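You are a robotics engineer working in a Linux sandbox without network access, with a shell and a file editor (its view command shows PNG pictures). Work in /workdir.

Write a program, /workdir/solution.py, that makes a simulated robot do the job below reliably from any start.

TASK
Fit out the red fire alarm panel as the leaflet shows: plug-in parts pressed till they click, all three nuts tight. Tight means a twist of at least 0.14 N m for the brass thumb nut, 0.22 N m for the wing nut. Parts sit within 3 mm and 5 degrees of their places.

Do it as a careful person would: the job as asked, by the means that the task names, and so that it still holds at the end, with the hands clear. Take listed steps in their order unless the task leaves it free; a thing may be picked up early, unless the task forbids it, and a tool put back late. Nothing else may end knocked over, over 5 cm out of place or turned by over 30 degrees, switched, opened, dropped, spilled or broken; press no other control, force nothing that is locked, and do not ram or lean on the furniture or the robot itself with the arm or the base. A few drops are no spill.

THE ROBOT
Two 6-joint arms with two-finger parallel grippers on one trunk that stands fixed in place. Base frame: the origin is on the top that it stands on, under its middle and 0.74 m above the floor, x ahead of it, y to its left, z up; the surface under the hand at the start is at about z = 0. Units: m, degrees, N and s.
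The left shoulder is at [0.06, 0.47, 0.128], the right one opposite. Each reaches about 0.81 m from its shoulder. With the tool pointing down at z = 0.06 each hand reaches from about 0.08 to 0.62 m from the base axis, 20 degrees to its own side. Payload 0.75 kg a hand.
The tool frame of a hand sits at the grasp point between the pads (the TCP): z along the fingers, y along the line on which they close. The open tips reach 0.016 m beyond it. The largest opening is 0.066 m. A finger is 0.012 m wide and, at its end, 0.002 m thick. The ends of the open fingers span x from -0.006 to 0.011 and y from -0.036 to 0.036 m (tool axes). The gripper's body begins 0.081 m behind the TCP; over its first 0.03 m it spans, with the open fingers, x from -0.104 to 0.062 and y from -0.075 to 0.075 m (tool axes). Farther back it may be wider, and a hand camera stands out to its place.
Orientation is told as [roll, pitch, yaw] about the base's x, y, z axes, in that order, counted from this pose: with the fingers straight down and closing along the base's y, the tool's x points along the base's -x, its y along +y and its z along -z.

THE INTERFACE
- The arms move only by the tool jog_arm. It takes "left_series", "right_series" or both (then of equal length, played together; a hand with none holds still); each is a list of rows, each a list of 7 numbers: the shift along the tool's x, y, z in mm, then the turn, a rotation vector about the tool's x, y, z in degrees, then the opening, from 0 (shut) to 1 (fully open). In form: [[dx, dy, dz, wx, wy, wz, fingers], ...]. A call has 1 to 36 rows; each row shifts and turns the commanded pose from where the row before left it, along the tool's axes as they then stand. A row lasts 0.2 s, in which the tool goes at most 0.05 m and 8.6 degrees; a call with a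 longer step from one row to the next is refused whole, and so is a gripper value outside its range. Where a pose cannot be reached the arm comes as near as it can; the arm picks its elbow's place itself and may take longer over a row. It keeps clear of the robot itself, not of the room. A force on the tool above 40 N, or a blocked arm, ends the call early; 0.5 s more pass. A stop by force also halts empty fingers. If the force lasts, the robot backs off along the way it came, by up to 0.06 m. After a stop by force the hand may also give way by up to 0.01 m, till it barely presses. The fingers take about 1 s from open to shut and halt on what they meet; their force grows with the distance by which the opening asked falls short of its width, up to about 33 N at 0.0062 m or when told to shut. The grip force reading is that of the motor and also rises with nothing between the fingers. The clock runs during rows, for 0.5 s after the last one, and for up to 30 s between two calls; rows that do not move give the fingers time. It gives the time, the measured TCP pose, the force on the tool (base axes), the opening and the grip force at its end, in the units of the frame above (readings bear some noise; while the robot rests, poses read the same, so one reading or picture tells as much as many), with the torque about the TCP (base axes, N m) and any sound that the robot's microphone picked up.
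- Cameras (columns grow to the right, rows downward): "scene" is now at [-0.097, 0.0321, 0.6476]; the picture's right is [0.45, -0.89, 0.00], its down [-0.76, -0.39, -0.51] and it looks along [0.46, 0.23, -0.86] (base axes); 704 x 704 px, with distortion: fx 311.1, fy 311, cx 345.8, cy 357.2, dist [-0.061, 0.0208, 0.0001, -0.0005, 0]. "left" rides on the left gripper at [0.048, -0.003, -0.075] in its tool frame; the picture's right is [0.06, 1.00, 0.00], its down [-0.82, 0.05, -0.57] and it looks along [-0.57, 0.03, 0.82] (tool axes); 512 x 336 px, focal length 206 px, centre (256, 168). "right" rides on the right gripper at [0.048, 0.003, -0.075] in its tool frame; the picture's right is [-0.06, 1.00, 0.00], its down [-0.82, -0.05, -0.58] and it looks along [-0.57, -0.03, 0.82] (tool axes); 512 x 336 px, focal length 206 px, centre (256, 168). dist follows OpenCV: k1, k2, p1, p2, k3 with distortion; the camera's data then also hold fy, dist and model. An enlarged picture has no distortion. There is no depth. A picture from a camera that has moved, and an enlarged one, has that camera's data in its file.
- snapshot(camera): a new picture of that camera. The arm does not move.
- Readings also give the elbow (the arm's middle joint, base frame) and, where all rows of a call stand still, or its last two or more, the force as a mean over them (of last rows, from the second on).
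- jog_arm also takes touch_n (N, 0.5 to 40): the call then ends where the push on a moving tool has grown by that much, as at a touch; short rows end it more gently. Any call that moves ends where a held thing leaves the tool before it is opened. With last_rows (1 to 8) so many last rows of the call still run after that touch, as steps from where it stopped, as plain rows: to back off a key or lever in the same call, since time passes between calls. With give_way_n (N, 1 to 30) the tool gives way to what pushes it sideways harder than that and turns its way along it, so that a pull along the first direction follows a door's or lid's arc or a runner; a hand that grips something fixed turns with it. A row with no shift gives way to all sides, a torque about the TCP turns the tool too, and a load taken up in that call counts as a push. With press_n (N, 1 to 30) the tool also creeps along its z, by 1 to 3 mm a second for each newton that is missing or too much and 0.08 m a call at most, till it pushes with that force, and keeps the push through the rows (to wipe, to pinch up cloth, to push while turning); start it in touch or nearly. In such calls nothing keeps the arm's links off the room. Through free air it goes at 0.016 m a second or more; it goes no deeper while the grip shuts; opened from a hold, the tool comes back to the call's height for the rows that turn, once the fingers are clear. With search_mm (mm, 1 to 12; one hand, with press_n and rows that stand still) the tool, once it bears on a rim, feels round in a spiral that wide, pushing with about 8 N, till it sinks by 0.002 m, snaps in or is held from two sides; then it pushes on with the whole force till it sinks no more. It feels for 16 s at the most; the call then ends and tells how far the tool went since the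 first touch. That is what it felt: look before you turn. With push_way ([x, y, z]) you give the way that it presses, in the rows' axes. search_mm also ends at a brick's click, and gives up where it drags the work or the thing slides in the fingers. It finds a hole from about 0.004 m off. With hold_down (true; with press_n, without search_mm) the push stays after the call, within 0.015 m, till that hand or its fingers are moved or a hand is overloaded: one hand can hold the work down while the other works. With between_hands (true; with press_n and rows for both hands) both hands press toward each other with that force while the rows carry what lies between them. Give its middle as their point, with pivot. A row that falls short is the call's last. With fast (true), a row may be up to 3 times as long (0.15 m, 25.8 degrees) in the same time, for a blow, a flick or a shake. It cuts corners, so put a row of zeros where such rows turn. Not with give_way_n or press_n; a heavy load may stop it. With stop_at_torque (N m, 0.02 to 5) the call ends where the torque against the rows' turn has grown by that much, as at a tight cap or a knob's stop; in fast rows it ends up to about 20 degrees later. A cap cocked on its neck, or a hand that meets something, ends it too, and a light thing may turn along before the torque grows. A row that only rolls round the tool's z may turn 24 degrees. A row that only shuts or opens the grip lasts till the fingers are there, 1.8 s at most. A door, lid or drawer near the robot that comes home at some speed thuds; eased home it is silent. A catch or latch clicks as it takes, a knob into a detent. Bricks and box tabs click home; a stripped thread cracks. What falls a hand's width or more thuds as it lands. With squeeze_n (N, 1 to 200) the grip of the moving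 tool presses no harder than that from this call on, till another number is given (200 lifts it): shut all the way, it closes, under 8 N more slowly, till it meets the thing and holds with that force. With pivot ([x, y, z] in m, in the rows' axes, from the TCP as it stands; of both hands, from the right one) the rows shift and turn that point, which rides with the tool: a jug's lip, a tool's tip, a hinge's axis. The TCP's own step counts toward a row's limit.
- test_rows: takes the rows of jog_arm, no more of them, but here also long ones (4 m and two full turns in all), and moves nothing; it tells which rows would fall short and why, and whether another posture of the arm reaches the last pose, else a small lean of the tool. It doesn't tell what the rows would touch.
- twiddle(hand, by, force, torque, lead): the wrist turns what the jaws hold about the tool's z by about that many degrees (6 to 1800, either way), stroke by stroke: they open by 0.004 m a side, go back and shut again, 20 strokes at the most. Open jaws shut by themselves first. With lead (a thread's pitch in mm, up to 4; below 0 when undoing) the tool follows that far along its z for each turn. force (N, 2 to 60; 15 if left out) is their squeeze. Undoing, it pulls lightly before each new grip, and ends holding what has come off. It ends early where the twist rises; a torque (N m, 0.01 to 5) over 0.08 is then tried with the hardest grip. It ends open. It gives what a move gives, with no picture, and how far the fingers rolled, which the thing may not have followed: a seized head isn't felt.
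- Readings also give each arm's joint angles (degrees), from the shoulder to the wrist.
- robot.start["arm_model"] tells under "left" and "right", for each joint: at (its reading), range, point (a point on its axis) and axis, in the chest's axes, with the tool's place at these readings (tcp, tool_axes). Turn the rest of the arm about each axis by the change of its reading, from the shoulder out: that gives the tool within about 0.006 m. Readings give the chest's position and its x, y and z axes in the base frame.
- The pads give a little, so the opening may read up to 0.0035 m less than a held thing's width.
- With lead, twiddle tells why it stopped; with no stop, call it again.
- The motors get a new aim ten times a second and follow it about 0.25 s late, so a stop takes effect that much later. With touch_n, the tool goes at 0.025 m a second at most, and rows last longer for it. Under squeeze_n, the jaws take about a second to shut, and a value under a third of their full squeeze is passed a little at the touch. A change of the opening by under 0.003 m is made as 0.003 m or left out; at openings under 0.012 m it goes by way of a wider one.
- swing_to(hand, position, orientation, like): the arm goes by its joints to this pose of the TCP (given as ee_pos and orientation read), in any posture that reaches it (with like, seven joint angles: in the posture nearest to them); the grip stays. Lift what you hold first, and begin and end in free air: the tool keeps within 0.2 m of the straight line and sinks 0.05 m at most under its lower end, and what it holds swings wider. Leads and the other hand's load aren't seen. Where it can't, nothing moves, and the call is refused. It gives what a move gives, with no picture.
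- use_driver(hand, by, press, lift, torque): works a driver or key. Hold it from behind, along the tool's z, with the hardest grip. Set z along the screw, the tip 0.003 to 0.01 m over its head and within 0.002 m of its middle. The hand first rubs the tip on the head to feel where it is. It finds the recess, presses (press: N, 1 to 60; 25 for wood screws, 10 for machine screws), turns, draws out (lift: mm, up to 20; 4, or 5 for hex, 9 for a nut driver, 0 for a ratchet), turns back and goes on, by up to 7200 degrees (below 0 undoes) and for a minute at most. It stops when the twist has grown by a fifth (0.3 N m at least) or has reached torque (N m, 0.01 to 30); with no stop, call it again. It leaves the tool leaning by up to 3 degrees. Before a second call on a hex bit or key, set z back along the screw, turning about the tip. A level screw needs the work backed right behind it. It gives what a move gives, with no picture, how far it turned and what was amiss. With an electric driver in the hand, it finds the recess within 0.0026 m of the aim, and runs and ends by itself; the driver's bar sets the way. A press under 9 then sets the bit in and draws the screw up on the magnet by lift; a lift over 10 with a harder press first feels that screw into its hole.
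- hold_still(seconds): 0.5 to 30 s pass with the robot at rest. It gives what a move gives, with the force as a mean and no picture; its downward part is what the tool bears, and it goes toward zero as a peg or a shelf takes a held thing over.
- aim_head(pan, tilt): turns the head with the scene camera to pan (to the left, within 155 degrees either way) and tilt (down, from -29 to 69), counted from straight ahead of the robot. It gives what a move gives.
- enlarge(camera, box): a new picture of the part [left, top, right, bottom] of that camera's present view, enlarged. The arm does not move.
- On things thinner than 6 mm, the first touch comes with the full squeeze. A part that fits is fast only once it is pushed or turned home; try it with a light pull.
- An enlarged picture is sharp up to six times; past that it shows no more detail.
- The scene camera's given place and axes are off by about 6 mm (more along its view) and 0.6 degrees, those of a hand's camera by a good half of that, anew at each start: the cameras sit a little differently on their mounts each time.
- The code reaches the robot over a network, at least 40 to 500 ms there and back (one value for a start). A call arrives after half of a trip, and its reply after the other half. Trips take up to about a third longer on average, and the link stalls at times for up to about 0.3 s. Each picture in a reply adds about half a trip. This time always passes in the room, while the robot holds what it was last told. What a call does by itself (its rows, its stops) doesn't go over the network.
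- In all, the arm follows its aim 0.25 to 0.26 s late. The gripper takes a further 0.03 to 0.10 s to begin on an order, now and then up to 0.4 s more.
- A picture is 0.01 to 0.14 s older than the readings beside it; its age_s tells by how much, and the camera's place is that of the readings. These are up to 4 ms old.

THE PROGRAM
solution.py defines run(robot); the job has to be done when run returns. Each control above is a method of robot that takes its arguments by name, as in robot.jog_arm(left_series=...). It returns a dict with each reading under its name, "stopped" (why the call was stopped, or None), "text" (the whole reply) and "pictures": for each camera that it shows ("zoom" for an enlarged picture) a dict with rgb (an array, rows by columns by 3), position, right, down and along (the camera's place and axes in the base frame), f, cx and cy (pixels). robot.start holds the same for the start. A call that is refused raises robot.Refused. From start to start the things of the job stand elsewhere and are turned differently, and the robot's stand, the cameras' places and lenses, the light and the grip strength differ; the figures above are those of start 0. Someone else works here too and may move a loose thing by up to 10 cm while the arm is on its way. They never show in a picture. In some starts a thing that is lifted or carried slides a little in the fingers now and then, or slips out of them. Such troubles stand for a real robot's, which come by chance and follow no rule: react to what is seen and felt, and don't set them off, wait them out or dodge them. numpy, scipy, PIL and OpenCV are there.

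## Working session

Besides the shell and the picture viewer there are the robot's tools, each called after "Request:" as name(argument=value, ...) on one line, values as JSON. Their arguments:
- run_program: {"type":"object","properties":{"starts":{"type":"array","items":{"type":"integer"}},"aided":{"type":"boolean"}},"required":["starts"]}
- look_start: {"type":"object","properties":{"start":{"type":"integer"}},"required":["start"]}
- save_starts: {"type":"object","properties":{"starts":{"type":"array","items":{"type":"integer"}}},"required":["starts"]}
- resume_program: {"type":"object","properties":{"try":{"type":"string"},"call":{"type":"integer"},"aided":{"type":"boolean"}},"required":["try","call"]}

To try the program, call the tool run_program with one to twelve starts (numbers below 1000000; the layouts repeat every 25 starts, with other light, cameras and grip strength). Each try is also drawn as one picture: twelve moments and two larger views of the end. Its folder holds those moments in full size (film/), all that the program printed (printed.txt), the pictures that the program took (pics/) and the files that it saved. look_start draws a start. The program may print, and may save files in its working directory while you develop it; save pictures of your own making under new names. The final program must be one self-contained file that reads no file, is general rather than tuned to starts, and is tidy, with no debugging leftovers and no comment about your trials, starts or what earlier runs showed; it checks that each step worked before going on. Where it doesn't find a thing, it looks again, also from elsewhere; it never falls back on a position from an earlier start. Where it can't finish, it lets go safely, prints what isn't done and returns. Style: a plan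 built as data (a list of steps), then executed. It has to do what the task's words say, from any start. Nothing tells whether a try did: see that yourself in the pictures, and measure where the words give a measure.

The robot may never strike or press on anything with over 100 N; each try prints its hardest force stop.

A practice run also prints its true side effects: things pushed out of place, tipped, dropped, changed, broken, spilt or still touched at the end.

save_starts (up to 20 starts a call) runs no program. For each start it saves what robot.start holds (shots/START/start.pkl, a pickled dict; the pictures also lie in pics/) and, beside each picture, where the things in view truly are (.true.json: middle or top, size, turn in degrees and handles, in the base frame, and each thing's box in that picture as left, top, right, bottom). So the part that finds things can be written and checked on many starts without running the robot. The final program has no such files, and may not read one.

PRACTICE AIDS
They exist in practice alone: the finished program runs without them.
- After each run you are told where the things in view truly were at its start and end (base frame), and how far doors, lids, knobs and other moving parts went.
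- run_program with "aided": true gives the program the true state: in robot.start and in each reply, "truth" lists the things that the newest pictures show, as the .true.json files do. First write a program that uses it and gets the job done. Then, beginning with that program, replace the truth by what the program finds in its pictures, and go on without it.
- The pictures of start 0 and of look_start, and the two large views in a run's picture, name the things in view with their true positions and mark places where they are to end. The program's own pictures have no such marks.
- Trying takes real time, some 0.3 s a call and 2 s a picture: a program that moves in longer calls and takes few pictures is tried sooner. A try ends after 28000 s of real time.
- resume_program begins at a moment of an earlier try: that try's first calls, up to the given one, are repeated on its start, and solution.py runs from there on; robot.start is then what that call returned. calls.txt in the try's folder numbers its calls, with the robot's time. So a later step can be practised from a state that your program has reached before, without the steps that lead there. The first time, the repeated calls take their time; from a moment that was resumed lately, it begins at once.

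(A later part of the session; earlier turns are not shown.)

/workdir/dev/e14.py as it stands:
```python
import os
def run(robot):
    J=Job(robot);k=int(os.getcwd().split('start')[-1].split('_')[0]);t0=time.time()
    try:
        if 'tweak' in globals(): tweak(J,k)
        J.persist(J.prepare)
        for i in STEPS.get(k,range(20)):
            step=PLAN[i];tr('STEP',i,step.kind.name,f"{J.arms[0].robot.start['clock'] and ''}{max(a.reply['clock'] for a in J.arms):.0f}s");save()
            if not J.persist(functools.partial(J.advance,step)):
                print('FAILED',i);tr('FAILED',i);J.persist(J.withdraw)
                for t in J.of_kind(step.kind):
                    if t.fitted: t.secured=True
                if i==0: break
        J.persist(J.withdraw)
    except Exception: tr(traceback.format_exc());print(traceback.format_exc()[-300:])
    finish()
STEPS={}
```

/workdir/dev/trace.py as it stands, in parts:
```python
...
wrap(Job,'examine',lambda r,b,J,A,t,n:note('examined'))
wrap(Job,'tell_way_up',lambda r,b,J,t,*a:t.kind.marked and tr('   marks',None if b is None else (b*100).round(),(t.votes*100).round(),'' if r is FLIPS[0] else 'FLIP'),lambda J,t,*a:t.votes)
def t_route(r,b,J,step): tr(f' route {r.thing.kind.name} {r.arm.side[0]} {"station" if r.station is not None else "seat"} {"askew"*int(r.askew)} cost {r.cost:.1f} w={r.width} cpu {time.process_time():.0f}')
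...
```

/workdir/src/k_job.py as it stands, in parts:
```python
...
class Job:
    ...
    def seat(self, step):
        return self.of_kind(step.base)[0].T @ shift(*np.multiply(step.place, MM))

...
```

```bash
cd /workdir; cat > dev/x19.py <<'EOF'

MOST_MISHAPS=8
EOF
cat src/*.py dev/trace.py dev/e14.py dev/x19.py > solution.py; python3 -c "import pyflakes" 2>&1; python3 -m py_compile solution.py && echo ok; sed -n 272,316p src/k_job.py; df -h /workdir | tail -1; du -sh runs
```

```text
Traceback (most recent call last):
  File "<string>", line 1, in <module>
    import pyflakes
ModuleNotFoundError: No module named 'pyflakes'
ok
        def fit_of(base, shape, reach=0):
            others = [t.body for t in self.others(base) if t.fitted and t is not self.case]
            starts = [T for _, T in search(views[-1], shape, [base.T], reach, others, keep=2)] if reach else [base.T]
            return max((refine(views, shape, T, stiffness, others, spreads) for T in starts), key=lambda f: f.score, default=Fit(base.T))

        base = self.of_kind(step.base)[0]
        fit = fit_of(base, base.kind.shape)
        if fit.score < 0.42:
            fit = max(fit, fit_of(base, base.kind.shape, 0.012), key=lambda f: f.score - 0.08 * (f is not fit))
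        if fit.score < 0.25:
            self.case.examined, self.stale = False, True
            raise Trouble("the panel is not where it was")
        self.move_panel(fit.T @ inverse(base.T))
        if (base is self.case or step.twist) and (fit := fit_of(self.case, CASE.close)).score > 0.42:
            self.move_panel(fit.T @ inverse(self.case.T))

    def fit_seated(self, view, thing, step):
        others, tips, spreads = self.around(thing), (0.5 if step.twist else 2) * DEG, (7, 3.5, 1.8, 1)
        stiffness = doubt((1.2 * MM, 1.2 * MM, 2 * MM), (tips, tips, 8 * DEG))
        guess = pose((*self.seat(step)[:2, 3], thing.T[2, 3]), upright(thing.T))
        fit = refine([view], thing.shape, guess, stiffness, others, spreads)
        if fit.score < 0.5:
            yaws = range(0, 360 // thing.kind.turns if step.twist else 1, 15)
            poses = [shift(z=z * MM) @ guess @ turn(z=yaw * DEG) for z in ((0,) if thing.wound else (0, 5)) for yaw in yaws]
            fits = [refine([view], thing.shape, T, stiffness, others, spreads) for _, T in search(view, thing.shape, poses, 4 * MM, others)]
            fit = max([fit, *fits], key=lambda f: f.score - 0.05 * (f is not fit))
        return fit

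    def sight_seated(self, arm, thing, step):
        """Fits a part in its seat, for its height and the way it points; one that is not there counts as loose again.

        A nut on its stud tells by itself how the panel has crept."""
        view = arm.look(thing.middle, norm(thing.kind.size) / 2 + 0.028)
        if step.twist and (fit := self.fit_seated(view, thing, step)).score > 0.4 and self.sits(fit.T, step):
            self.move_panel(shift(*(fit.T - self.seat(step))[:2, 3]))
        else:
            self.sight_panel([view], step)
            fit = self.fit_seated(view, thing, step)
        if fit.score < 0.3 or not self.sits(fit.T, step):
            if not thing.wound:
                thing.T, thing.fitted, thing.examined = fit.T, False, False
            raise Trouble(f"the {thing.kind.name} is not in its seat")
        thing.T = upright(fit.T)

    # Handling ----------------------------------------------------------------
/dev/vda        252G  4.7G   77G   6% /
3.3G	runs
```

Request:
run_program(starts=[0,1,2,3,4,5,6,7,8,9,10,11])

```text
start 0: the program ran to its end; ended at 2162 s after 1149 calls; force stops 0; side effects: none; picture: runs/019_start0/film.png
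truly, at the start (base frame, m): red panel case middle [0.341, 0.292, 0.042], turned -89.0 degrees; main circuit board middle [0.233, 0.691, 0.028], turned -173.0 degrees; standby battery middle [0.483, 0.623, 0.031], turned -10.0 degrees; standby battery middle [0.517, 0.556, 0.031], turned -175.0 degrees; power supply middle [0.405, 0.517, 0.023], turned 86.0 degrees; yellow battery strap middle [0.492, 0.301, 0.006], turned -94.0 degrees; orange terminal plug middle [0.37, -0.095, 0.013], turned 48.0 degrees; blue terminal plug middle [0.502, 0.175, 0.007], turned 25.0 degrees; yellow terminal plug middle [0.136, 0.18, 0.007], turned -18.0 degrees; white terminal plug middle [0.211, 0.02, 0.013], turned -11.0 degrees; blue zone card middle [0.42, 0.063, 0.026], turned -90.0 degrees; blue zone card middle [0.42, 0.011, 0.026], turned -90.0 degrees; grey relay middle [0.275, 0.037, 0.014], turned 6.0 degrees; grey relay middle [0.419, -0.055, 0.014], turned -125.0 degrees; red fuse carrier middle [0.335, 0.099, 0.009], turned -27.0 degrees; red fuse carrier middle [0.347, -0.166, 0.005], turned -9.0 degrees
truly, at the end (base frame, m): red panel case middle [0.34, 0.293, 0.042], turned -88.0 degrees; main circuit board middle [0.381, 0.314, 0.03], turned -88.0 degrees; standby battery middle [0.483, 0.623, 0.031], turned -10.0 degrees; standby battery middle [0.517, 0.556, 0.031], turned -175.0 degrees; power supply middle [0.395, 0.176, 0.029], turned -88.0 degrees; yellow battery strap middle [0.492, 0.301, 0.006], turned -94.0 degrees; orange terminal plug middle [0.416, 0.372, 0.029], turned -89.0 degrees; blue terminal plug middle [0.417, 0.334, 0.029], turned -88.0 degrees; yellow terminal plug middle [0.418, 0.296, 0.029], turned -89.0 degrees; white terminal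 plug middle [0.419, 0.258, 0.029], turned -88.0 degrees; blue zone card middle [0.371, 0.39, 0.039], turned 91.0 degrees; blue zone card middle [0.372, 0.356, 0.038], turned 91.0 degrees; grey relay middle [0.384, 0.272, 0.03], turned -88.0 degrees; grey relay middle [0.385, 0.24, 0.03], turned 91.0 degrees; red fuse carrier middle [0.346, 0.289, 0.028], turned -89.0 degrees; red fuse carrier middle [0.345, 0.325, 0.028], turned 91.0 degrees
Mishap: the buzzer did not enter its seat.
None else (b*100).round(),(t.votes*100).round(),'' if r is FLIPS[0] else 'FLIP'),lambda J,t,*a:t.votes)
                                                                                                                     ~~~~~~~^~~~
TypeError: unsupported operand type(s) for *: 'NoneType' and 'int'

cpu 145 s, 274 MB

start 1: the program ran to its end; ended at 2046 s after 1282 calls; force stops 0; side effects: none; picture: runs/019_start1/film.png
truly, at the start (base frame, m): red panel case middle [0.35, 0.03, 0.042], turned -90.0 degrees; main circuit board middle [0.175, 0.295, 0.024], turned -7.0 degrees; standby battery middle [0.421, 0.315, 0.031], turned 150.0 degrees; standby battery middle [0.437, 0.43, 0.031], turned 62.0 degrees; power supply middle [0.614, 0.333, 0.023], turned 4.0 degrees; yellow battery strap middle [0.204, -0.071, 0.006], turned -94.0 degrees; orange terminal plug middle [0.488, -0.323, 0.01], turned 1.0 degrees; blue terminal plug middle [0.122, 0.052, 0.007], turned 51.0 degrees; yellow terminal plug middle [0.13, -0.12, 0.007], turned -16.0 degrees; white terminal plug middle [0.465, -0.267, 0.013], turned -43.0 degrees; blue zone card middle [0.42, -0.187, 0.026], turned -90.0 degrees; blue zone card middle [0.42, -0.239, 0.026], turned -90.0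 degrees; grey relay middle [0.148, -0.049, 0.008], turned 99.0 degrees; grey relay middle [0.184, -0.395, 0.008], turned -97.0 degrees; red fuse carrier middle [0.532, -0.233, 0.005], turned -18.0 degrees; red fuse carrier middle [0.467, -0.214, 0.011], turned -117.0 degrees
truly, at the end (base frame, m): red panel case middle [0.348, 0.031, 0.042], turned -90.0 degrees; main circuit board middle [0.391, 0.052, 0.03], turned -90.0 degrees; standby battery middle [0.421, 0.315, 0.031], turned 150.0 degrees; standby battery middle [0.437, 0.43, 0.031], turned 62.0 degrees; power supply middle [0.401, -0.087, 0.029], turned -90.0 degrees; yellow battery strap middle [0.204, -0.071, 0.006], turned -94.0 degrees; orange terminal plug middle [0.426, 0.109, 0.029], turned -90.0 degrees; blue terminal plug middle [0.426, 0.071, 0.029], turned -90.0 degrees; yellow terminal plug middle [0.427, 0.033, 0.029], turned -89.0 degrees; white terminal plug middle [0.427, -0.005, 0.029], turned -90.0 degrees; blue zone card middle [0.382, 0.128, 0.038], turned 90.0 degrees; blue zone card middle [0.382, 0.093, 0.038], turned -90.0 degrees; grey relay middle [0.393, 0.01, 0.03], turned -90.0 degrees; grey relay middle [0.393, -0.022, 0.03], turned -90.0 degrees; red fuse carrier middle [0.355, 0.027, 0.028], turned 90.0 degrees; red fuse carrier middle [0.354, 0.063, 0.028], turned 90.0 degrees
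Mishap: the right arm was stopped: stopped in row 17 (right hand): the held thing left the tool; the commanded pose is now the measured one.
None else (b*100).round(),(t.votes*100).round(),'' if r is FLIPS[0] else 'FLIP'),lambda J,t,*a:t.votes)
                                                                                                                     ~~~~~~~^~~~
TypeError: unsupported operand type(s) for *: 'NoneType' and 'int'

cpu 191 s, 274 MB

start 2: the program ran to its end; ended at 1762 s after 1149 calls; force stops 0; side effects: none; picture: runs/019_start2/film.png
truly, at the start (base frame, m): red panel case middle [0.336, 0.189, 0.042], turned -92.0 degrees; main circuit board middle [0.252, 0.566, 0.027], turned -93.0 degrees; standby battery middle [0.46, 0.545, 0.031], turned 85.0 degrees; standby battery middle [0.389, 0.448, 0.031], turned -96.0 degrees; power supply middle [0.163, 0.221, 0.023], turned -8.0 degrees; yellow battery strap middle [0.495, 0.218, 0.006], turned -88.0 degrees; orange terminal plug middle [0.51, -0.068, 0.007], turned 88.0 degrees; blue terminal plug middle [0.126, -0.152, 0.012], turned -138.0 degrees; yellow terminal plug middle [0.225, -0.096, 0.013], turned -63.0 degrees; white terminal plug middle [0.166, 0.094, 0.007], turned -169.0 degrees; blue zone card middle [0.342, -0.034, 0.026], turned -91.0 degrees; blue zone card middle [0.341, -0.086, 0.026], turned -91.0 degrees; grey relay middle [0.444, -0.077, 0.008], turned -15.0 degrees; grey relay middle [0.489, 0.094, 0.008], turned -36.0 degrees; red fuse carrier middle [0.489, 0.035, 0.005], turned -74.0 degrees; red fuse carrier middle [0.25, -0.052, 0.011], turned -17.0 degrees
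truly, at the end (base frame, m): red panel case middle [0.336, 0.189, 0.042], turned -92.0 degrees; main circuit board middle [0.379, 0.208, 0.03], turned -92.0 degrees; standby battery middle [0.46, 0.545, 0.031], turned 85.0 degrees; standby battery middle [0.389, 0.448, 0.031], turned -96.0 degrees; power supply middle [0.383, 0.07, 0.029], turned -92.0 degrees; yellow battery strap middle [0.495, 0.218, 0.006], turned -88.0 degrees; orange terminal plug middle [0.417, 0.264, 0.029], turned -92.0 degrees; blue terminal plug middle [0.416, 0.226, 0.029], turned -92.0 degrees; yellow terminal plug middle [0.414, 0.188, 0.029], turned -92.0 degrees; white terminal plug middle [0.165, 0.097, 0.007], turned -169.0 degrees; blue zone card middle [0.373, 0.284, 0.039], turned -91.0 degrees; blue zone card middle [0.372, 0.25, 0.038], turned 89.0 degrees; grey relay middle [0.38, 0.166, 0.03], turned -92.0 degrees; grey relay middle [0.379, 0.134, 0.03], turned -92.0 degrees; red fuse carrier middle [0.342, 0.186, 0.028], turned 88.0 degrees; red fuse carrier middle [0.343, 0.221, 0.028], turned -92.0 degrees
Mishap: no place for the white plug.
Mishap: no place for the white plug.
Mishap: no place for the white plug.
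Mishap: no place for the white plug.
Mishap: no place for the white plug.
Mishap: no place for the white plug.
Mishap: no place for the white plug.
Mishap: no place for the white plug.
FAILED 6
None else (b*100).round(),(t.votes*100).round(),'' if r is FLIPS[0] else 'FLIP'),lambda J,t,*a:t.votes)
                                                                                                                     ~~~~~~~^~~~
TypeError: unsupported operand type(s) for *: 'NoneType' and 'int'

cpu 170 s, 293 MB

start 3: the program ran to its end; ended at 2057 s after 1245 calls; force stops 0; side effects: none; picture: runs/019_start3/film.png
truly, at the start (base frame, m): red panel case middle [0.35, 0.13, 0.042], turned -90.0 degrees; main circuit board middle [0.296, 0.536, 0.028], turned 74.0 degrees; standby battery middle [0.577, 0.454, 0.031], turned -15.0 degrees; standby battery middle [0.443, 0.61, 0.031], turned 15.0 degrees; power supply middle [0.114, 0.315, 0.023], turned -152.0 degrees; yellow battery strap middle [0.505, 0.13, 0.006], turned -90.0 degrees; orange terminal plug middle [0.49, -0.26, 0.008], turned 79.0 degrees; blue terminal plug middle [0.148, -0.118, 0.007], turned 155.0 degrees; yellow terminal plug middle [0.195, -0.34, 0.007], turned 170.0 degrees; white terminal plug middle [0.354, -0.174, 0.013], turned -177.0 degrees; blue zone card middle [0.42, -0.087, 0.026], turned -90.0 degrees; blue zone card middle [0.42, -0.139, 0.026], turned -90.0 degrees; grey relay middle [0.346, -0.143, 0.014], turned 168.0 degrees; grey relay middle [0.155, -0.001, 0.008], turned -3.0 degrees; red fuse carrier middle [0.218, -0.062, 0.011], turned -155.0 degrees; red fuse carrier middle [0.305, -0.139, 0.011], turned 91.0 degrees
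truly, at the end (base frame, m): red panel case middle [0.349, 0.131, 0.042], turned -90.0 degrees; main circuit board middle [0.391, 0.151, 0.03], turned -90.0 degrees; standby battery middle [0.577, 0.454, 0.031], turned -15.0 degrees; standby battery middle [0.443, 0.61, 0.031], turned 15.0 degrees; power supply middle [0.401, 0.013, 0.029], turned 90.0 degrees; yellow battery strap middle [0.505, 0.13, 0.006], turned -90.0 degrees; orange terminal plug middle [0.427, 0.208, 0.029], turned -90.0 degrees; blue terminal plug middle [0.427, 0.17, 0.029], turned -91.0 degrees; yellow terminal plug middle [0.427, 0.132, 0.029], turned -90.0 degrees; white terminal plug middle [0.427, 0.094, 0.029], turned -90.0 degrees; blue zone card middle [0.383, 0.194, 0.039], turned -90.0 degrees; blue zone card middle [0.383, 0.228, 0.038], turned 90.0 degrees; grey relay middle [0.393, 0.109, 0.03], turned 90.0 degrees; grey relay middle [0.393, 0.077, 0.03], turned 90.0 degrees; red fuse carrier middle [0.355, 0.128, 0.028], turned -90.0 degrees; red fuse carrier middle [0.355, 0.164, 0.029], turned -90.0 degrees
Mishap: the left arm was stopped: stopped in row 6 (left hand): the held thing left the tool; the commanded pose is now the measured one.
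None else (b*100).round(),(t.votes*100).round(),'' if r is FLIPS[0] else 'FLIP'),lambda J,t,*a:t.votes)
                                                                                                                     ~~~~~~~^~~~
TypeError: unsupported operand type(s) for *: 'NoneType' and 'int'

cpu 156 s, 289 MB

start 4: the program ran to its end; ended at 1648 s after 1202 calls; force stops 0; side effects: none; picture: runs/019_start4/film.png
truly, at the start (base frame, m): red panel case middle [0.35, -0.02, 0.042], turned -90.0 degrees; main circuit board middle [0.068, 0.238, 0.023], turned -168.0 degrees; standby battery middle [0.576, 0.309, 0.031], turned -113.0 degrees; standby battery middle [0.464, 0.353, 0.031], turned 53.0 degrees; power supply middle [0.301, 0.368, 0.023], turned -142.0 degrees; yellow battery strap middle [0.498, 0.04, 0.006], turned -92.0 degrees; orange terminal plug middle [0.127, -0.149, 0.007], turned -26.0 degrees; blue terminal plug middle [0.47, -0.231, 0.013], turned -90.0 degrees; yellow terminal plug middle [0.375, -0.378, 0.013], turned -58.0 degrees; white terminal plug middle [0.275, -0.487, 0.007], turned -118.0 degrees; blue zone card middle [0.42, -0.237, 0.026], turned -90.0 degrees; blue zone card middle [0.42, -0.289, 0.026], turned -90.0 degrees; grey relay middle [0.34, -0.507, 0.008], turned 93.0 degrees; grey relay middle [0.334, -0.46, 0.008], turned -95.0 degrees; red fuse carrier middle [0.167, -0.069, 0.005], turned -38.0 degrees; red fuse carrier middle [0.526, -0.319, 0.005], turned 35.0 degrees
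truly, at the end (base frame, m): red panel case middle [0.34, -0.009, 0.042], turned -92.0 degrees; main circuit board middle [0.385, 0.009, 0.03], turned -92.0 degrees; standby battery middle [0.576, 0.309, 0.031], turned -113.0 degrees; standby battery middle [0.464, 0.353, 0.031], turned 53.0 degrees; power supply middle [0.388, -0.129, 0.029], turned 88.0 degrees; yellow battery strap middle [0.498, 0.04, 0.006], turned -92.0 degrees; orange terminal plug middle [0.423, 0.064, 0.029], turned -92.0 degrees; blue terminal plug middle [0.421, 0.026, 0.029], turned -91.0 degrees; yellow terminal plug middle [0.42, -0.012, 0.029], turned -93.0 degrees; white terminal plug middle [0.418, -0.05, 0.029], turned -92.0 degrees; blue zone card middle [0.38, 0.085, 0.038], turned -93.0 degrees; blue zone card middle [0.378, 0.051, 0.038], turned -92.0 degrees; grey relay middle [0.384, -0.065, 0.03], turned 88.0 degrees; grey relay middle [0.385, -0.033, 0.03], turned -92.0 degrees; red fuse carrier middle [0.348, -0.014, 0.028], turned 88.0 degrees; red fuse carrier middle [0.349, 0.022, 0.028], turned -92.0 degrees
Mishap: the blue plug is not in its seat.
None else (b*100).round(),(t.votes*100).round(),'' if r is FLIPS[0] else 'FLIP'),lambda J,t,*a:t.votes)
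                                                                                                                     ~~~~~~~^~~~
TypeError: unsupported operand type(s) for *: 'NoneType' and 'int'

cpu 168 s, 291 MB

start 5: the program ran to its end; ended at 2270 s after 1414 calls; force stops 1, the hardest at 40 N; side effects: none; picture: runs/019_start5/film.png
truly, at the start (base frame, m): red panel case middle [0.343, -0.008, 0.042], turned -90.0 degrees; main circuit board middle [0.158, 0.296, 0.024], turned -11.0 degrees; standby battery middle [0.501, 0.345, 0.031], turned 179.0 degrees; standby battery middle [0.49, 0.183, 0.031], turned -88.0 degrees; power supply middle [0.382, 0.336, 0.023], turned 170.0 degrees; yellow battery strap middle [0.501, -0.068, 0.006], turned -90.0 degrees; orange terminal plug middle [0.287, -0.251, 0.013], turned -75.0 degrees; blue terminal plug middle [0.462, -0.24, 0.013], turned 81.0 degrees; yellow terminal plug middle [0.148, -0.079, 0.007], turned -89.0 degrees; white terminal plug middle [0.321, -0.48, 0.007], turned -123.0 degrees; blue zone card middle [0.42, -0.237, 0.026], turned -90.0 degrees; blue zone card middle [0.42, -0.289, 0.026], turned -90.0 degrees; grey relay middle [0.105, -0.087, 0.008], turned -19.0 degrees; grey relay middle [0.213, -0.34, 0.014], turned 177.0 degrees; red fuse carrier middle [0.533, -0.301, 0.005], turned 154.0 degrees; red fuse carrier middle [0.165, -0.324, 0.005], turned -43.0 degrees
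truly, at the end (base frame, m): red panel case middle [0.341, -0.009, 0.042], turned -90.0 degrees; main circuit board middle [0.384, 0.01, 0.03], turned -90.0 degrees; standby battery middle [0.501, 0.345, 0.031], turned 179.0 degrees; standby battery middle [0.49, 0.183, 0.031], turned -88.0 degrees; power supply middle [0.392, -0.128, 0.029], turned -90.0 degrees; yellow battery strap middle [0.501, -0.068, 0.006], turned -90.0 degrees; orange terminal plug middle [0.42, 0.067, 0.029], turned -91.0 degrees; blue terminal plug middle [0.42, 0.029, 0.029], turned -90.0 degrees; yellow terminal plug middle [0.42, -0.009, 0.029], turned -91.0 degrees; white terminal plug middle [0.42, -0.047, 0.029], turned -90.0 degrees; blue zone card middle [0.376, 0.086, 0.038], turned -91.0 degrees; blue zone card middle [0.376, 0.052, 0.038], turned -90.0 degrees; grey relay middle [0.386, -0.064, 0.03], turned 90.0 degrees; grey relay middle [0.386, -0.032, 0.03], turned -91.0 degrees; red fuse carrier middle [0.348, 0.022, 0.028], turned -90.0 degrees; red fuse carrier middle [0.348, -0.014, 0.028], turned 90.0 degrees
Mishap: the right arm was stopped: stopped in row 6 (right hand): the held thing left the tool; the commanded pose is now the measured one.
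Mishap: the orange plug is not where it was.
Mishap: the relay is not where it was.
Mishap: the right arm was stopped: stopped in row 3 (right hand): the force on the tool passed its limit at 40 N (the readings are from after the stop); the commanded pose is now the measured one.
None else (b*100).round(),(t.votes*100).round(),'' if r is FLIPS[0] else 'FLIP'),lambda J,t,*a:t.votes)
                                                                                                                     ~~~~~~~^~~~
TypeError: unsupported operand type(s) for *: 'NoneType' and 'int'

cpu 296 s, 293 MB

start 6: the program ran to its end; ended at 1766 s after 1270 calls; force stops 0; side effects: none; picture: runs/019_start6/film.png
truly, at the start (base frame, m): red panel case middle [0.35, -0.02, 0.042], turned -90.0 degrees; main circuit board middle [0.223, 0.291, 0.029], turned -118.0 degrees; standby battery middle [0.405, 0.402, 0.031], turned -25.0 degrees; standby battery middle [0.583, 0.345, 0.031], turned 25.0 degrees; power supply middle [0.391, 0.223, 0.023], turned 102.0 degrees; yellow battery strap middle [0.548, 0.249, 0.006], turned 173.0 degrees; orange terminal plug middle [0.421, -0.388, 0.013], turned 114.0 degrees; blue terminal plug middle [0.428, -0.321, 0.013], turned -41.0 degrees; yellow terminal plug middle [0.136, -0.312, 0.007], turned 44.0 degrees; white terminal plug middle [0.641, -0.395, 0.007], turned 158.0 degrees; blue zone card middle [0.42, -0.237, 0.026], turned -90.0 degrees; blue zone card middle [0.42, -0.289, 0.026], turned -90.0 degrees; grey relay middle [0.182, 0.053, 0.008], turned 57.0 degrees; grey relay middle [0.467, -0.473, 0.008], turned -135.0 degrees; red fuse carrier middle [0.437, -0.203, 0.009], turned -177.0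 degrees; red fuse carrier middle [0.175, -0.098, 0.005], turned 110.0 degrees
truly, at the end (base frame, m): red panel case middle [0.347, -0.018, 0.042], turned -89.0 degrees; main circuit board middle [0.39, 0.003, 0.03], turned -89.0 degrees; standby battery middle [0.405, 0.402, 0.031], turned -25.0 degrees; standby battery middle [0.583, 0.345, 0.031], turned 25.0 degrees; power supply middle [0.402, -0.135, 0.029], turned 91.0 degrees; yellow battery strap middle [0.548, 0.249, 0.006], turned 173.0 degrees; orange terminal plug middle [0.424, 0.061, 0.029], turned -88.0 degrees; blue terminal plug middle [0.425, 0.023, 0.029], turned -89.0 degrees; yellow terminal plug middle [0.426, -0.015, 0.029], turned -89.0 degrees; white terminal plug middle [0.427, -0.053, 0.029], turned -89.0 degrees; blue zone card middle [0.38, 0.079, 0.038], turned -89.0 degrees; blue zone card middle [0.381, 0.045, 0.038], turned 91.0 degrees; grey relay middle [0.393, -0.071, 0.03], turned -89.0 degrees; grey relay middle [0.393, -0.039, 0.03], turned -89.0 degrees; red fuse carrier middle [0.353, 0.014, 0.028], turned 91.0 degrees; red fuse carrier middle [0.354, -0.022, 0.029], turned -89.0 degrees
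Mishap: the orange plug did not enter its seat.
Mishap: the card is not in its seat.
Mishap: the card is not where it was.
None else (b*100).round(),(t.votes*100).round(),'' if r is FLIPS[0] else 'FLIP'),lambda J,t,*a:t.votes)
                                                                                                                     ~~~~~~~^~~~
TypeError: unsupported operand type(s) for *: 'NoneType' and 'int'

cpu 185 s, 293 MB

start 7: the program ran to its end; ended at 2158 s after 1245 calls; force stops 1, the hardest at 40 N; side effects: fp fuse is still touched; picture: runs/019_start7/film.png
truly, at the start (base frame, m): red panel case middle [0.34, 0.285, 0.042], turned -94.0 degrees; main circuit board middle [0.188, 0.654, 0.029], turned 55.0 degrees; standby battery middle [0.436, 0.607, 0.031], turned -14.0 degrees; standby battery middle [0.466, 0.68, 0.031], turned 154.0 degrees; power supply middle [0.382, 0.528, 0.023], turned -74.0 degrees; yellow battery strap middle [0.501, 0.299, 0.006], turned -87.0 degrees; orange terminal plug middle [0.392, -0.122, 0.013], turned -59.0 degrees; blue terminal plug middle [0.366, 0.063, 0.013], turned -83.0 degrees; yellow terminal plug middle [0.501, 0.064, 0.007], turned 18.0 degrees; white terminal plug middle [0.347, -0.101, 0.013], turned 54.0 degrees; blue zone card middle [0.415, 0.044, 0.026], turned -90.0 degrees; blue zone card middle [0.415, -0.008, 0.026], turned -90.0 degrees; grey relay middle [0.456, 0.079, 0.012], turned 90.0 degrees; grey relay middle [0.142, 0.173, 0.008], turned -92.0 degrees; red fuse carrier middle [0.11, 0.088, 0.005], turned -12.0 degrees; red fuse carrier middle [0.125, 0.231, 0.005], turned -87.0 degrees
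truly, at the end (base frame, m): red panel case middle [0.339, 0.285, 0.042], turned -94.0 degrees; main circuit board middle [0.382, 0.303, 0.03], turned -94.0 degrees; yellow battery strap middle [0.501, 0.299, 0.006], turned -87.0 degrees; orange terminal plug middle [0.422, 0.358, 0.029], turned -94.0 degrees; blue terminal plug middle [0.42, 0.32, 0.029], turned -94.0 degrees; yellow terminal plug middle [0.417, 0.282, 0.029], turned -93.0 degrees; white terminal plug middle [0.415, 0.244, 0.029], turned -94.0 degrees; blue zone card middle [0.377, 0.346, 0.038], turned -94.0 degrees; grey relay middle [0.382, 0.261, 0.03], turned -93.0 degrees; grey relay middle [0.38, 0.229, 0.03], turned -94.0 degrees; red fuse carrier middle [0.347, 0.317, 0.029], turned 86.0 degrees; red fuse carrier middle [0.123, 0.226, 0.143], turned -87.0 degrees; round buzzer middle [0.347, 0.245, 0.026], turned -60.0 degrees; wing nut middle [0.192, -0.204, 0.008], turned 173.0 degrees; brass thumb nut middle [0.341, 0.211, 0.025], turned 153.0 degrees; display unit middle [0.566, -0.11, 0.011], turned 93.0 degrees
p: no clear way for the left arm.
Mishap: no clear way for the left arm.
Mishap: no clear way for the left arm.
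Mishap: no clear way for the left arm.
Mishap: no clear way for the left arm.
Mishap: no clear way for the left arm.
Mishap: no clear way for the left arm.
Mishap: no clear way for the left arm.
Mishap: no clear way for the left arm.
Mishap: no clear way for the left arm.
Mishap: no clear way for the left arm.
Mishap: no clear way for the left arm.
Mishap: no clear way for the left arm.
Mishap: no clear way for the left arm.
Mishap: no clear way for the left arm.
FAILED 17
Mishap: no clear way for the left arm.
Mishap: no clear way for the left arm.
Mishap: no clear way for the left arm.
Mishap: no clear way for the left arm.
Mishap: no clear way for the left arm.
Mishap: no clear way for the left arm.
Mishap: no clear way for the left arm.
Mishap: no clear way for the left arm.
Mishap: no clear way for the left arm.
Mishap: no clear way for the left arm.
Mishap: no clear way for the left arm.
Mishap: no clear way for the left arm.
Mishap: no clear way for the left arm.
Mishap: no clear way for the left arm.
Mishap: no clear way for the left arm.
Mishap: no clear way for the left arm.
FAILED 18
Mishap: no clear way for the left arm.
Mishap: no clear way for the left arm.
Mishap: no clear way for the left arm.
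Mishap: no clear way for the left arm.
Mishap: no clear way for the left arm.
Mishap: no clear way for the left arm.
Mishap: no clear way for the left arm.
Mishap: no clear way for the left arm.
Mishap: no clear way for the left arm.
Mishap: no clear way for the left arm.
Mishap: no clear way for the left arm.
Mishap: no clear way for the left arm.
Mishap: no clear way for the left arm.
Mishap: no clear way for the left arm.
Mishap: no clear way for the left arm.
Mishap: no clear way for the left arm.
FAILED 19
Mishap: no clear way for the left arm.
Mishap: no clear way for the left arm.
Mishap: no clear way for the left arm.
Mishap: no clear way for the left arm.
Mishap: no clear way for the left arm.
Mishap: no clear way for the left arm.
Mishap: no clear way for the left arm.
Mishap: no clear way for the left arm.
Mishap: no clear way for the left arm.
Mishap: no clear way for the left arm.
Mishap: no clear way for the left arm.
Mishap: no clear way for the left arm.
Mishap: no clear way for the left arm.
Mishap: no clear way for the left arm.
Mishap: no clear way for the left arm.
Mishap: no clear way for the left arm.
cpu 446 s, 274 MB

start 8: the program ran to its end; ended at 2171 s after 1623 calls; force stops 2, the hardest at 42 N; side effects: none; picture: runs/019_start8/film.png
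truly, at the start (base frame, m): red panel case middle [0.211, 0.194, 0.042], turned -85.0 degrees; main circuit board middle [0.384, 0.564, 0.014], turned 76.0 degrees; standby battery middle [0.398, 0.383, 0.031], turned 108.0 degrees; standby battery middle [0.579, 0.499, 0.031], turned 66.0 degrees; power supply middle [0.427, 0.203, 0.023], turned 7.0 degrees; yellow battery strap middle [0.497, 0.137, 0.006], turned -90.0 degrees; orange terminal plug middle [0.128, -0.041, 0.007], turned 124.0 degrees; blue terminal plug middle [0.459, 0.025, 0.007], turned -14.0 degrees; yellow terminal plug middle [0.417, -0.265, 0.007], turned 158.0 degrees; white terminal plug middle [0.119, -0.19, 0.007], turned -46.0 degrees; blue zone card middle [0.42, -0.037, 0.026], turned -90.0 degrees; blue zone card middle [0.42, -0.089, 0.026], turned -90.0 degrees; grey relay middle [0.522, -0.264, 0.008], turned -74.0 degrees; grey relay middle [0.265, 0.006, 0.011], turned 90.0 degrees; red fuse carrier middle [0.266, -0.105, 0.011], turned 82.0 degrees; red fuse carrier middle [0.168, 0.003, 0.005], turned -89.0 degrees
truly, at the end (base frame, m): red panel case middle [0.197, 0.174, 0.042], turned -87.0 degrees; main circuit board middle [0.238, 0.197, 0.03], turned -87.0 degrees; standby battery middle [0.398, 0.383, 0.031], turned 108.0 degrees; standby battery middle [0.579, 0.499, 0.031], turned 66.0 degrees; power supply middle [0.256, 0.059, 0.029], turned -87.0 degrees; yellow battery strap middle [0.497, 0.137, 0.006], turned -90.0 degrees; orange terminal plug middle [0.271, 0.256, 0.029], turned -87.0 degrees; blue terminal plug middle [0.273, 0.218, 0.029], turned -87.0 degrees; yellow terminal plug middle [0.275, 0.18, 0.029], turned -87.0 degrees; white terminal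 plug middle [0.277, 0.142, 0.029], turned -87.0 degrees; blue zone card middle [0.224, 0.297, 0.021], turned 96.0 degrees; blue zone card middle [0.233, 0.23, 0.029], turned -87.0 degrees; grey relay middle [0.243, 0.155, 0.03], turned -87.0 degrees; grey relay middle [0.244, 0.123, 0.03], turned -86.0 degrees; red fuse carrier middle [0.202, 0.207, 0.028], turned -87.0 degrees; red fuse carrier middle [0.204, 0.171, 0.028], turned 93.0 degrees
Mishap: the card is not in its seat.
Mishap: the card is not where it was.
Mishap: the card is not in its seat.
Mishap: the fingers missed the card.
Mishap: the fingers missed the card.
Mishap: the card is not where it was.
Mishap: the fingers missed the card.
Mishap: the card is not where it was.
FAILED 7
Mishap: the card is not where it was.
Mishap: the card is not where it was.
Mishap: no way to handle the card.
Mishap: no way to handle the card.
Mishap: no way to handle the card.
Mishap: no way to handle the card.
Mishap: no way to handle the card.
Mishap: no way to handle the card.
FAILED 8
Mishap: the panel is not where it was.
Mishap: the relay did not click.
Mishap: the relay did not click.
Mishap: the relay is stuck in its socket.
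None else (b*100).round(),(t.votes*100).round(),'' if r is FLIPS[0] else 'FLIP'),lambda J,t,*a:t.votes)
                                                                                                                     ~~~~~~~^~~~
TypeError: unsupported operand type(s) for *: 'NoneType' and 'int'

cpu 272 s, 296 MB

start 9: the program ran to its end; ended at 1954 s after 1196 calls; force stops 0; side effects: none; picture: runs/019_start9/film.png
truly, at the start (base frame, m): red panel case middle [0.336, 0.285, 0.042], turned -95.0 degrees; main circuit board middle [0.224, 0.711, 0.026], turned 53.0 degrees; standby battery middle [0.435, 0.687, 0.031], turned 85.0 degrees; standby battery middle [0.522, 0.589, 0.031], turned 103.0 degrees; power supply middle [0.449, 0.555, 0.023], turned -1.0 degrees; yellow battery strap middle [0.505, 0.28, 0.006], turned -90.0 degrees; orange terminal plug middle [0.449, -0.019, 0.013], turned -30.0 degrees; blue terminal plug middle [0.283, 0.053, 0.013], turned -152.0 degrees; yellow terminal plug middle [0.445, -0.162, 0.007], turned -111.0 degrees; white terminal plug middle [0.16, 0.065, 0.007], turned 78.0 degrees; blue zone card middle [0.42, 0.063, 0.026], turned -90.0 degrees; blue zone card middle [0.42, 0.011, 0.026], turned -90.0 degrees; grey relay middle [0.102, 0.321, 0.008], turned 51.0 degrees; grey relay middle [0.598, 0.034, 0.008], turned -102.0 degrees; red fuse carrier middle [0.402, -0.15, 0.005], turned 105.0 degrees; red fuse carrier middle [0.537, -0.01, 0.005], turned -6.0 degrees
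truly, at the end (base frame, m): red panel case middle [0.334, 0.286, 0.042], turned -96.0 degrees; main circuit board middle [0.379, 0.302, 0.03], turned -95.0 degrees; standby battery middle [0.435, 0.687, 0.031], turned 85.0 degrees; standby battery middle [0.522, 0.589, 0.031], turned 103.0 degrees; power supply middle [0.374, 0.164, 0.029], turned 84.0 degrees; yellow battery strap middle [0.505, 0.28, 0.006], turned -90.0 degrees; orange terminal plug middle [0.42, 0.356, 0.029], turned -95.0 degrees; blue terminal plug middle [0.417, 0.318, 0.029], turned -96.0 degrees; yellow terminal plug middle [0.413, 0.28, 0.029], turned -95.0 degrees; white terminal plug middle [0.41, 0.242, 0.029], turned -95.0 degrees; blue zone card middle [0.378, 0.379, 0.038], turned 85.0 degrees; blue zone card middle [0.375, 0.345, 0.038], turned 85.0 degrees; grey relay middle [0.377, 0.26, 0.03], turned -95.0 degrees; grey relay middle [0.374, 0.228, 0.03], turned -95.0 degrees; red fuse carrier middle [0.341, 0.282, 0.028], turned 84.0 degrees; red fuse carrier middle [0.344, 0.317, 0.028], turned 84.0 degrees
Mishap: the thumb nut is not where it was.
Mishap: the orange plug did not enter its seat.
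None else (b*100).round(),(t.votes*100).round(),'' if r is FLIPS[0] else 'FLIP'),lambda J,t,*a:t.votes)
                                                                                                                     ~~~~~~~^~~~
TypeError: unsupported operand type(s) for *: 'NoneType' and 'int'

cpu 157 s, 284 MB

start 10: the program ran to its end; ended at 1769 s after 1146 calls; force stops 0; side effects: none; picture: runs/019_start10/film.png
truly, at the start (base frame, m): red panel case middle [0.334, -0.01, 0.042], turned -88.0 degrees; main circuit board middle [0.275, 0.333, 0.029], turned -92.0 degrees; standby battery middle [0.153, 0.284, 0.031], turned 132.0 degrees; standby battery middle [0.525, 0.401, 0.031], turned -41.0 degrees; power supply middle [0.403, 0.207, 0.023], turned 105.0 degrees; yellow battery strap middle [0.497, 0.058, 0.006], turned -83.0 degrees; orange terminal plug middle [0.285, -0.215, 0.013], turned 31.0 degrees; blue terminal plug middle [0.331, -0.407, 0.018], turned -78.0 degrees; yellow terminal plug middle [0.106, -0.102, 0.007], turned -122.0 degrees; white terminal plug middle [0.347, -0.471, 0.007], turned 124.0 degrees; blue zone card middle [0.42, -0.237, 0.026], turned -90.0 degrees; blue zone card middle [0.42, -0.289, 0.026], turned -90.0 degrees; grey relay middle [0.174, -0.009, 0.008], turned 169.0 degrees; grey relay middle [0.308, -0.42, 0.014], turned -87.0 degrees; red fuse carrier middle [0.049, -0.18, 0.005], turned 58.0 degrees; red fuse carrier middle [0.065, -0.318, 0.005], turned -155.0 degrees
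truly, at the end (base frame, m): red panel case middle [0.333, -0.01, 0.042], turned -88.0 degrees; main circuit board middle [0.376, 0.011, 0.03], turned -88.0 degrees; standby battery middle [0.153, 0.284, 0.031], turned 132.0 degrees; standby battery middle [0.525, 0.401, 0.031], turned -41.0 degrees; power supply middle [0.388, -0.128, 0.029], turned -88.0 degrees; yellow battery strap middle [0.497, 0.058, 0.006], turned -83.0 degrees; orange terminal plug middle [0.41, 0.069, 0.029], turned -88.0 degrees; blue terminal plug middle [0.411, 0.031, 0.029], turned -88.0 degrees; yellow terminal plug middle [0.412, -0.007, 0.029], turned -88.0 degrees; white terminal plug middle [0.414, -0.045, 0.029], turned -88.0 degrees; blue zone card middle [0.365, 0.087, 0.038], turned -89.0 degrees; blue zone card middle [0.366, 0.053, 0.038], turned -89.0 degrees; grey relay middle [0.379, -0.031, 0.03], turned 92.0 degrees; grey relay middle [0.38, -0.063, 0.03], turned 92.0 degrees; red fuse carrier middle [0.339, 0.022, 0.028], turned -88.0 degrees; red fuse carrier middle [0.34, -0.014, 0.028], turned 92.0 degrees
None else (b*100).round(),(t.votes*100).round(),'' if r is FLIPS[0] else 'FLIP'),lambda J,t,*a:t.votes)
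                                                                                                                     ~~~~~~~^~~~
TypeError: unsupported operand type(s) for *: 'NoneType' and 'int'

cpu 161 s, 273 MB

start 11: the program ran to its end; ended at 3172 s after 2139 calls; force stops 0; side effects: none; picture: runs/019_start11/film.png
truly, at the start (base frame, m): red panel case middle [0.35, 0.03, 0.042], turned -90.0 degrees; main circuit board middle [0.253, 0.321, 0.029], turned 151.0 degrees; standby battery middle [0.522, 0.314, 0.031], turned -68.0 degrees; standby battery middle [0.423, 0.512, 0.031], turned 67.0 degrees; power supply middle [0.144, 0.057, 0.023], turned 173.0 degrees; yellow battery strap middle [0.499, -0.018, 0.006], turned -95.0 degrees; orange terminal plug middle [0.159, -0.212, 0.007], turned 33.0 degrees; blue terminal plug middle [0.562, -0.264, 0.007], turned 132.0 degrees; yellow terminal plug middle [0.32, -0.229, 0.013], turned -103.0 degrees; white terminal plug middle [0.465, -0.409, 0.007], turned 101.0 degrees; blue zone card middle [0.42, -0.187, 0.026], turned -90.0 degrees; blue zone card middle [0.42, -0.239, 0.026], turned -90.0 degrees; grey relay middle [0.459, -0.356, 0.014], turned 21.0 degrees; grey relay middle [0.142, -0.276, 0.008], turned 104.0 degrees; red fuse carrier middle [0.199, 0.008, 0.005], turned -21.0 degrees; red fuse carrier middle [0.139, -0.128, 0.005], turned -29.0 degrees
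truly, at the end (base frame, m): red panel case middle [0.348, 0.031, 0.042], turned -89.0 degrees; main circuit board middle [0.39, 0.052, 0.03], turned -89.0 degrees; standby battery middle [0.522, 0.314, 0.031], turned -68.0 degrees; standby battery middle [0.423, 0.512, 0.031], turned 67.0 degrees; power supply middle [0.401, -0.085, 0.029], turned -89.0 degrees; yellow battery strap middle [0.499, -0.018, 0.006], turned -95.0 degrees; orange terminal plug middle [0.425, 0.11, 0.029], turned -89.0 degrees; blue terminal plug middle [0.426, 0.072, 0.029], turned -89.0 degrees; yellow terminal plug middle [0.426, 0.034, 0.029], turned -89.0 degrees; white terminal plug middle [0.427, -0.004, 0.029], turned -89.0 degrees; blue zone card middle [0.086, -0.043, 0.003], turned 179.0 degrees; blue zone card middle [0.171, -0.049, 0.003], turned -120.0 degrees; grey relay middle [0.393, -0.022, 0.03], turned -89.0 degrees; grey relay middle [0.393, 0.01, 0.03], turned 91.0 degrees; red fuse carrier middle [0.354, 0.028, 0.028], turned 91.0 degrees; red fuse carrier middle [0.354, 0.064, 0.028], turned 91.0 degrees
Mishap: the orange plug did not enter its seat.
Mishap: the card is not where it was.
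Mishap: no way to handle the card.
Mishap: no way to handle the card.
Mishap: no way to handle the card.
Mishap: no way to handle the card.
Mishap: no way to handle the card.
Mishap: no way to handle the card.
Mishap: no way to handle the card.
FAILED 7
Mishap: no way to handle the card.
Mishap: no way to handle the card.
Mishap: no way to handle the card.
Mishap: no card is in sight.
Mishap: no card is in sight.
Mishap: no card is in sight.
Mishap: no card is in sight.
Mishap: no card is in sight.
FAILED 8
None else (b*100).round(),(t.votes*100).round(),'' if r is FLIPS[0] else 'FLIP'),lambda J,t,*a:t.votes)
                                                                                                                     ~~~~~~~^~~~
TypeError: unsupported operand type(s) for *: 'NoneType' and 'int'

cpu 724 s, 320 MB
```

```bash
cd /workdir; sed -i 's/lambda r,b,J,t,\*a:t.kind.marked and tr/lambda r,b,J,t,*a:t.votes is not None and tr/' dev/trace.py
for k in 0 1 2 3 4 5 6 7 8 9 10 11; do echo == $k; grep -n "TROUBLE\|FAILED" runs/019_start$k/trace.txt | cut -c1-170 | awk '!s[$2$3$4$5$6$7]++' | head -8; done
```

```text
== 0
1049:TROUBLE the buzzer did not enter its seat #189 [0.64]
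== 1
1420:TROUBLE the right arm was stopped: stopped in row 17 (right hand): the held thing left the tool; the commanded pose is now the measured one #253 [0.76]
== 2
646:TROUBLE no place for the white plug #127 [0.44, 0.56, 0.55, 0.45]
683:FAILED 6
== 3
1430:TROUBLE the left arm was stopped: stopped in row 6 (left hand): the held thing left the tool; the commanded pose is now the measured one #232 [0.85, 0.84]
== 4
533:TROUBLE the blue plug is not in its seat #110 [0.32, 0.4, 0.5, 0.35]
== 5
274:TROUBLE the right arm was stopped: stopped in row 6 (right hand): the held thing left the tool; the commanded pose is now the measured one #71 [0.5, 0.51, 0.5, 0.48]
501:TROUBLE the orange plug is not where it was #104 [0.12, 0.14, 0.09, 0.12]
1191:TROUBLE the relay is not where it was #221 [0.22, 0.32, 0.16, 0.37]
== 6
404:TROUBLE the orange plug did not enter its seat #90 [0.67]
855:TROUBLE the card is not in its seat #159 [0.22, 0.1, 0.25, 0.11]
863:TROUBLE the card is not where it was #161 [0.27, 0.35, 0.31, 0.35]
== 7
633:TROUBLE the yellow plug did not enter its seat #126 [0.63]
839:TROUBLE the left arm was stopped: stopped in row 3 (left hand): the force on the tool passed its limit at 40 N (the readings are from after the stop); the commanded p
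878:TROUBLE the card is not in its seat #163 [0.28, 0.22, 0.26, 0.24]
887:TROUBLE no way to handle the card #165 [0.37, 0.43, 0.39, 0.41]
1350:TROUBLE no clear way for the left arm #248 [0.73]
1394:FAILED 13
1468:FAILED 14
1542:FAILED 15
== 8
801:TROUBLE the card is not in its seat #141 [0.31, 0.3, 0.29, 0.35]
809:TROUBLE the card is not where it was #143 [0.3, 0.32, 0.29, 0.25]
900:TROUBLE the fingers missed the card #166 [0.42, 0.4, 0.32, 0.4]
923:TROUBLE the fingers missed the card #170 [0.4, 0.41, 0.38]
974:TROUBLE the fingers missed the card #181 [0.33, 0.34, 0.28, 0.34]
1006:FAILED 7
1043:TROUBLE no way to handle the card #198 [0.43, 0.46, 0.0, 0.42]
1137:FAILED 8
== 9
105:TROUBLE the thumb nut is not where it was #50 [0.04, 0.04, 0.04, 0.03]
464:TROUBLE the orange plug did not enter its seat #113 [0.66]
== 10
== 11
472:TROUBLE the orange plug did not enter its seat #98 [0.66]
866:TROUBLE the card is not where it was #154 [0.2, 0.22, 0.17, 0.3]
924:TROUBLE no way to handle the card #166 [0.54, 0.27, 0.27, 0.58]
1036:FAILED 7
1153:TROUBLE no card is in sight #360 [0.01, 0.01, 0.01, 0.01]
1214:TROUBLE no card is in sight #418 [0.01, 0.01, 0.0, 0.01]
1275:TROUBLE no card is in sight #476 [0.01, 0.01, 0.01, 0.01]
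1343:TROUBLE no card is in sight #547 [0.01, 0.0, 0.01, 0.01]
```

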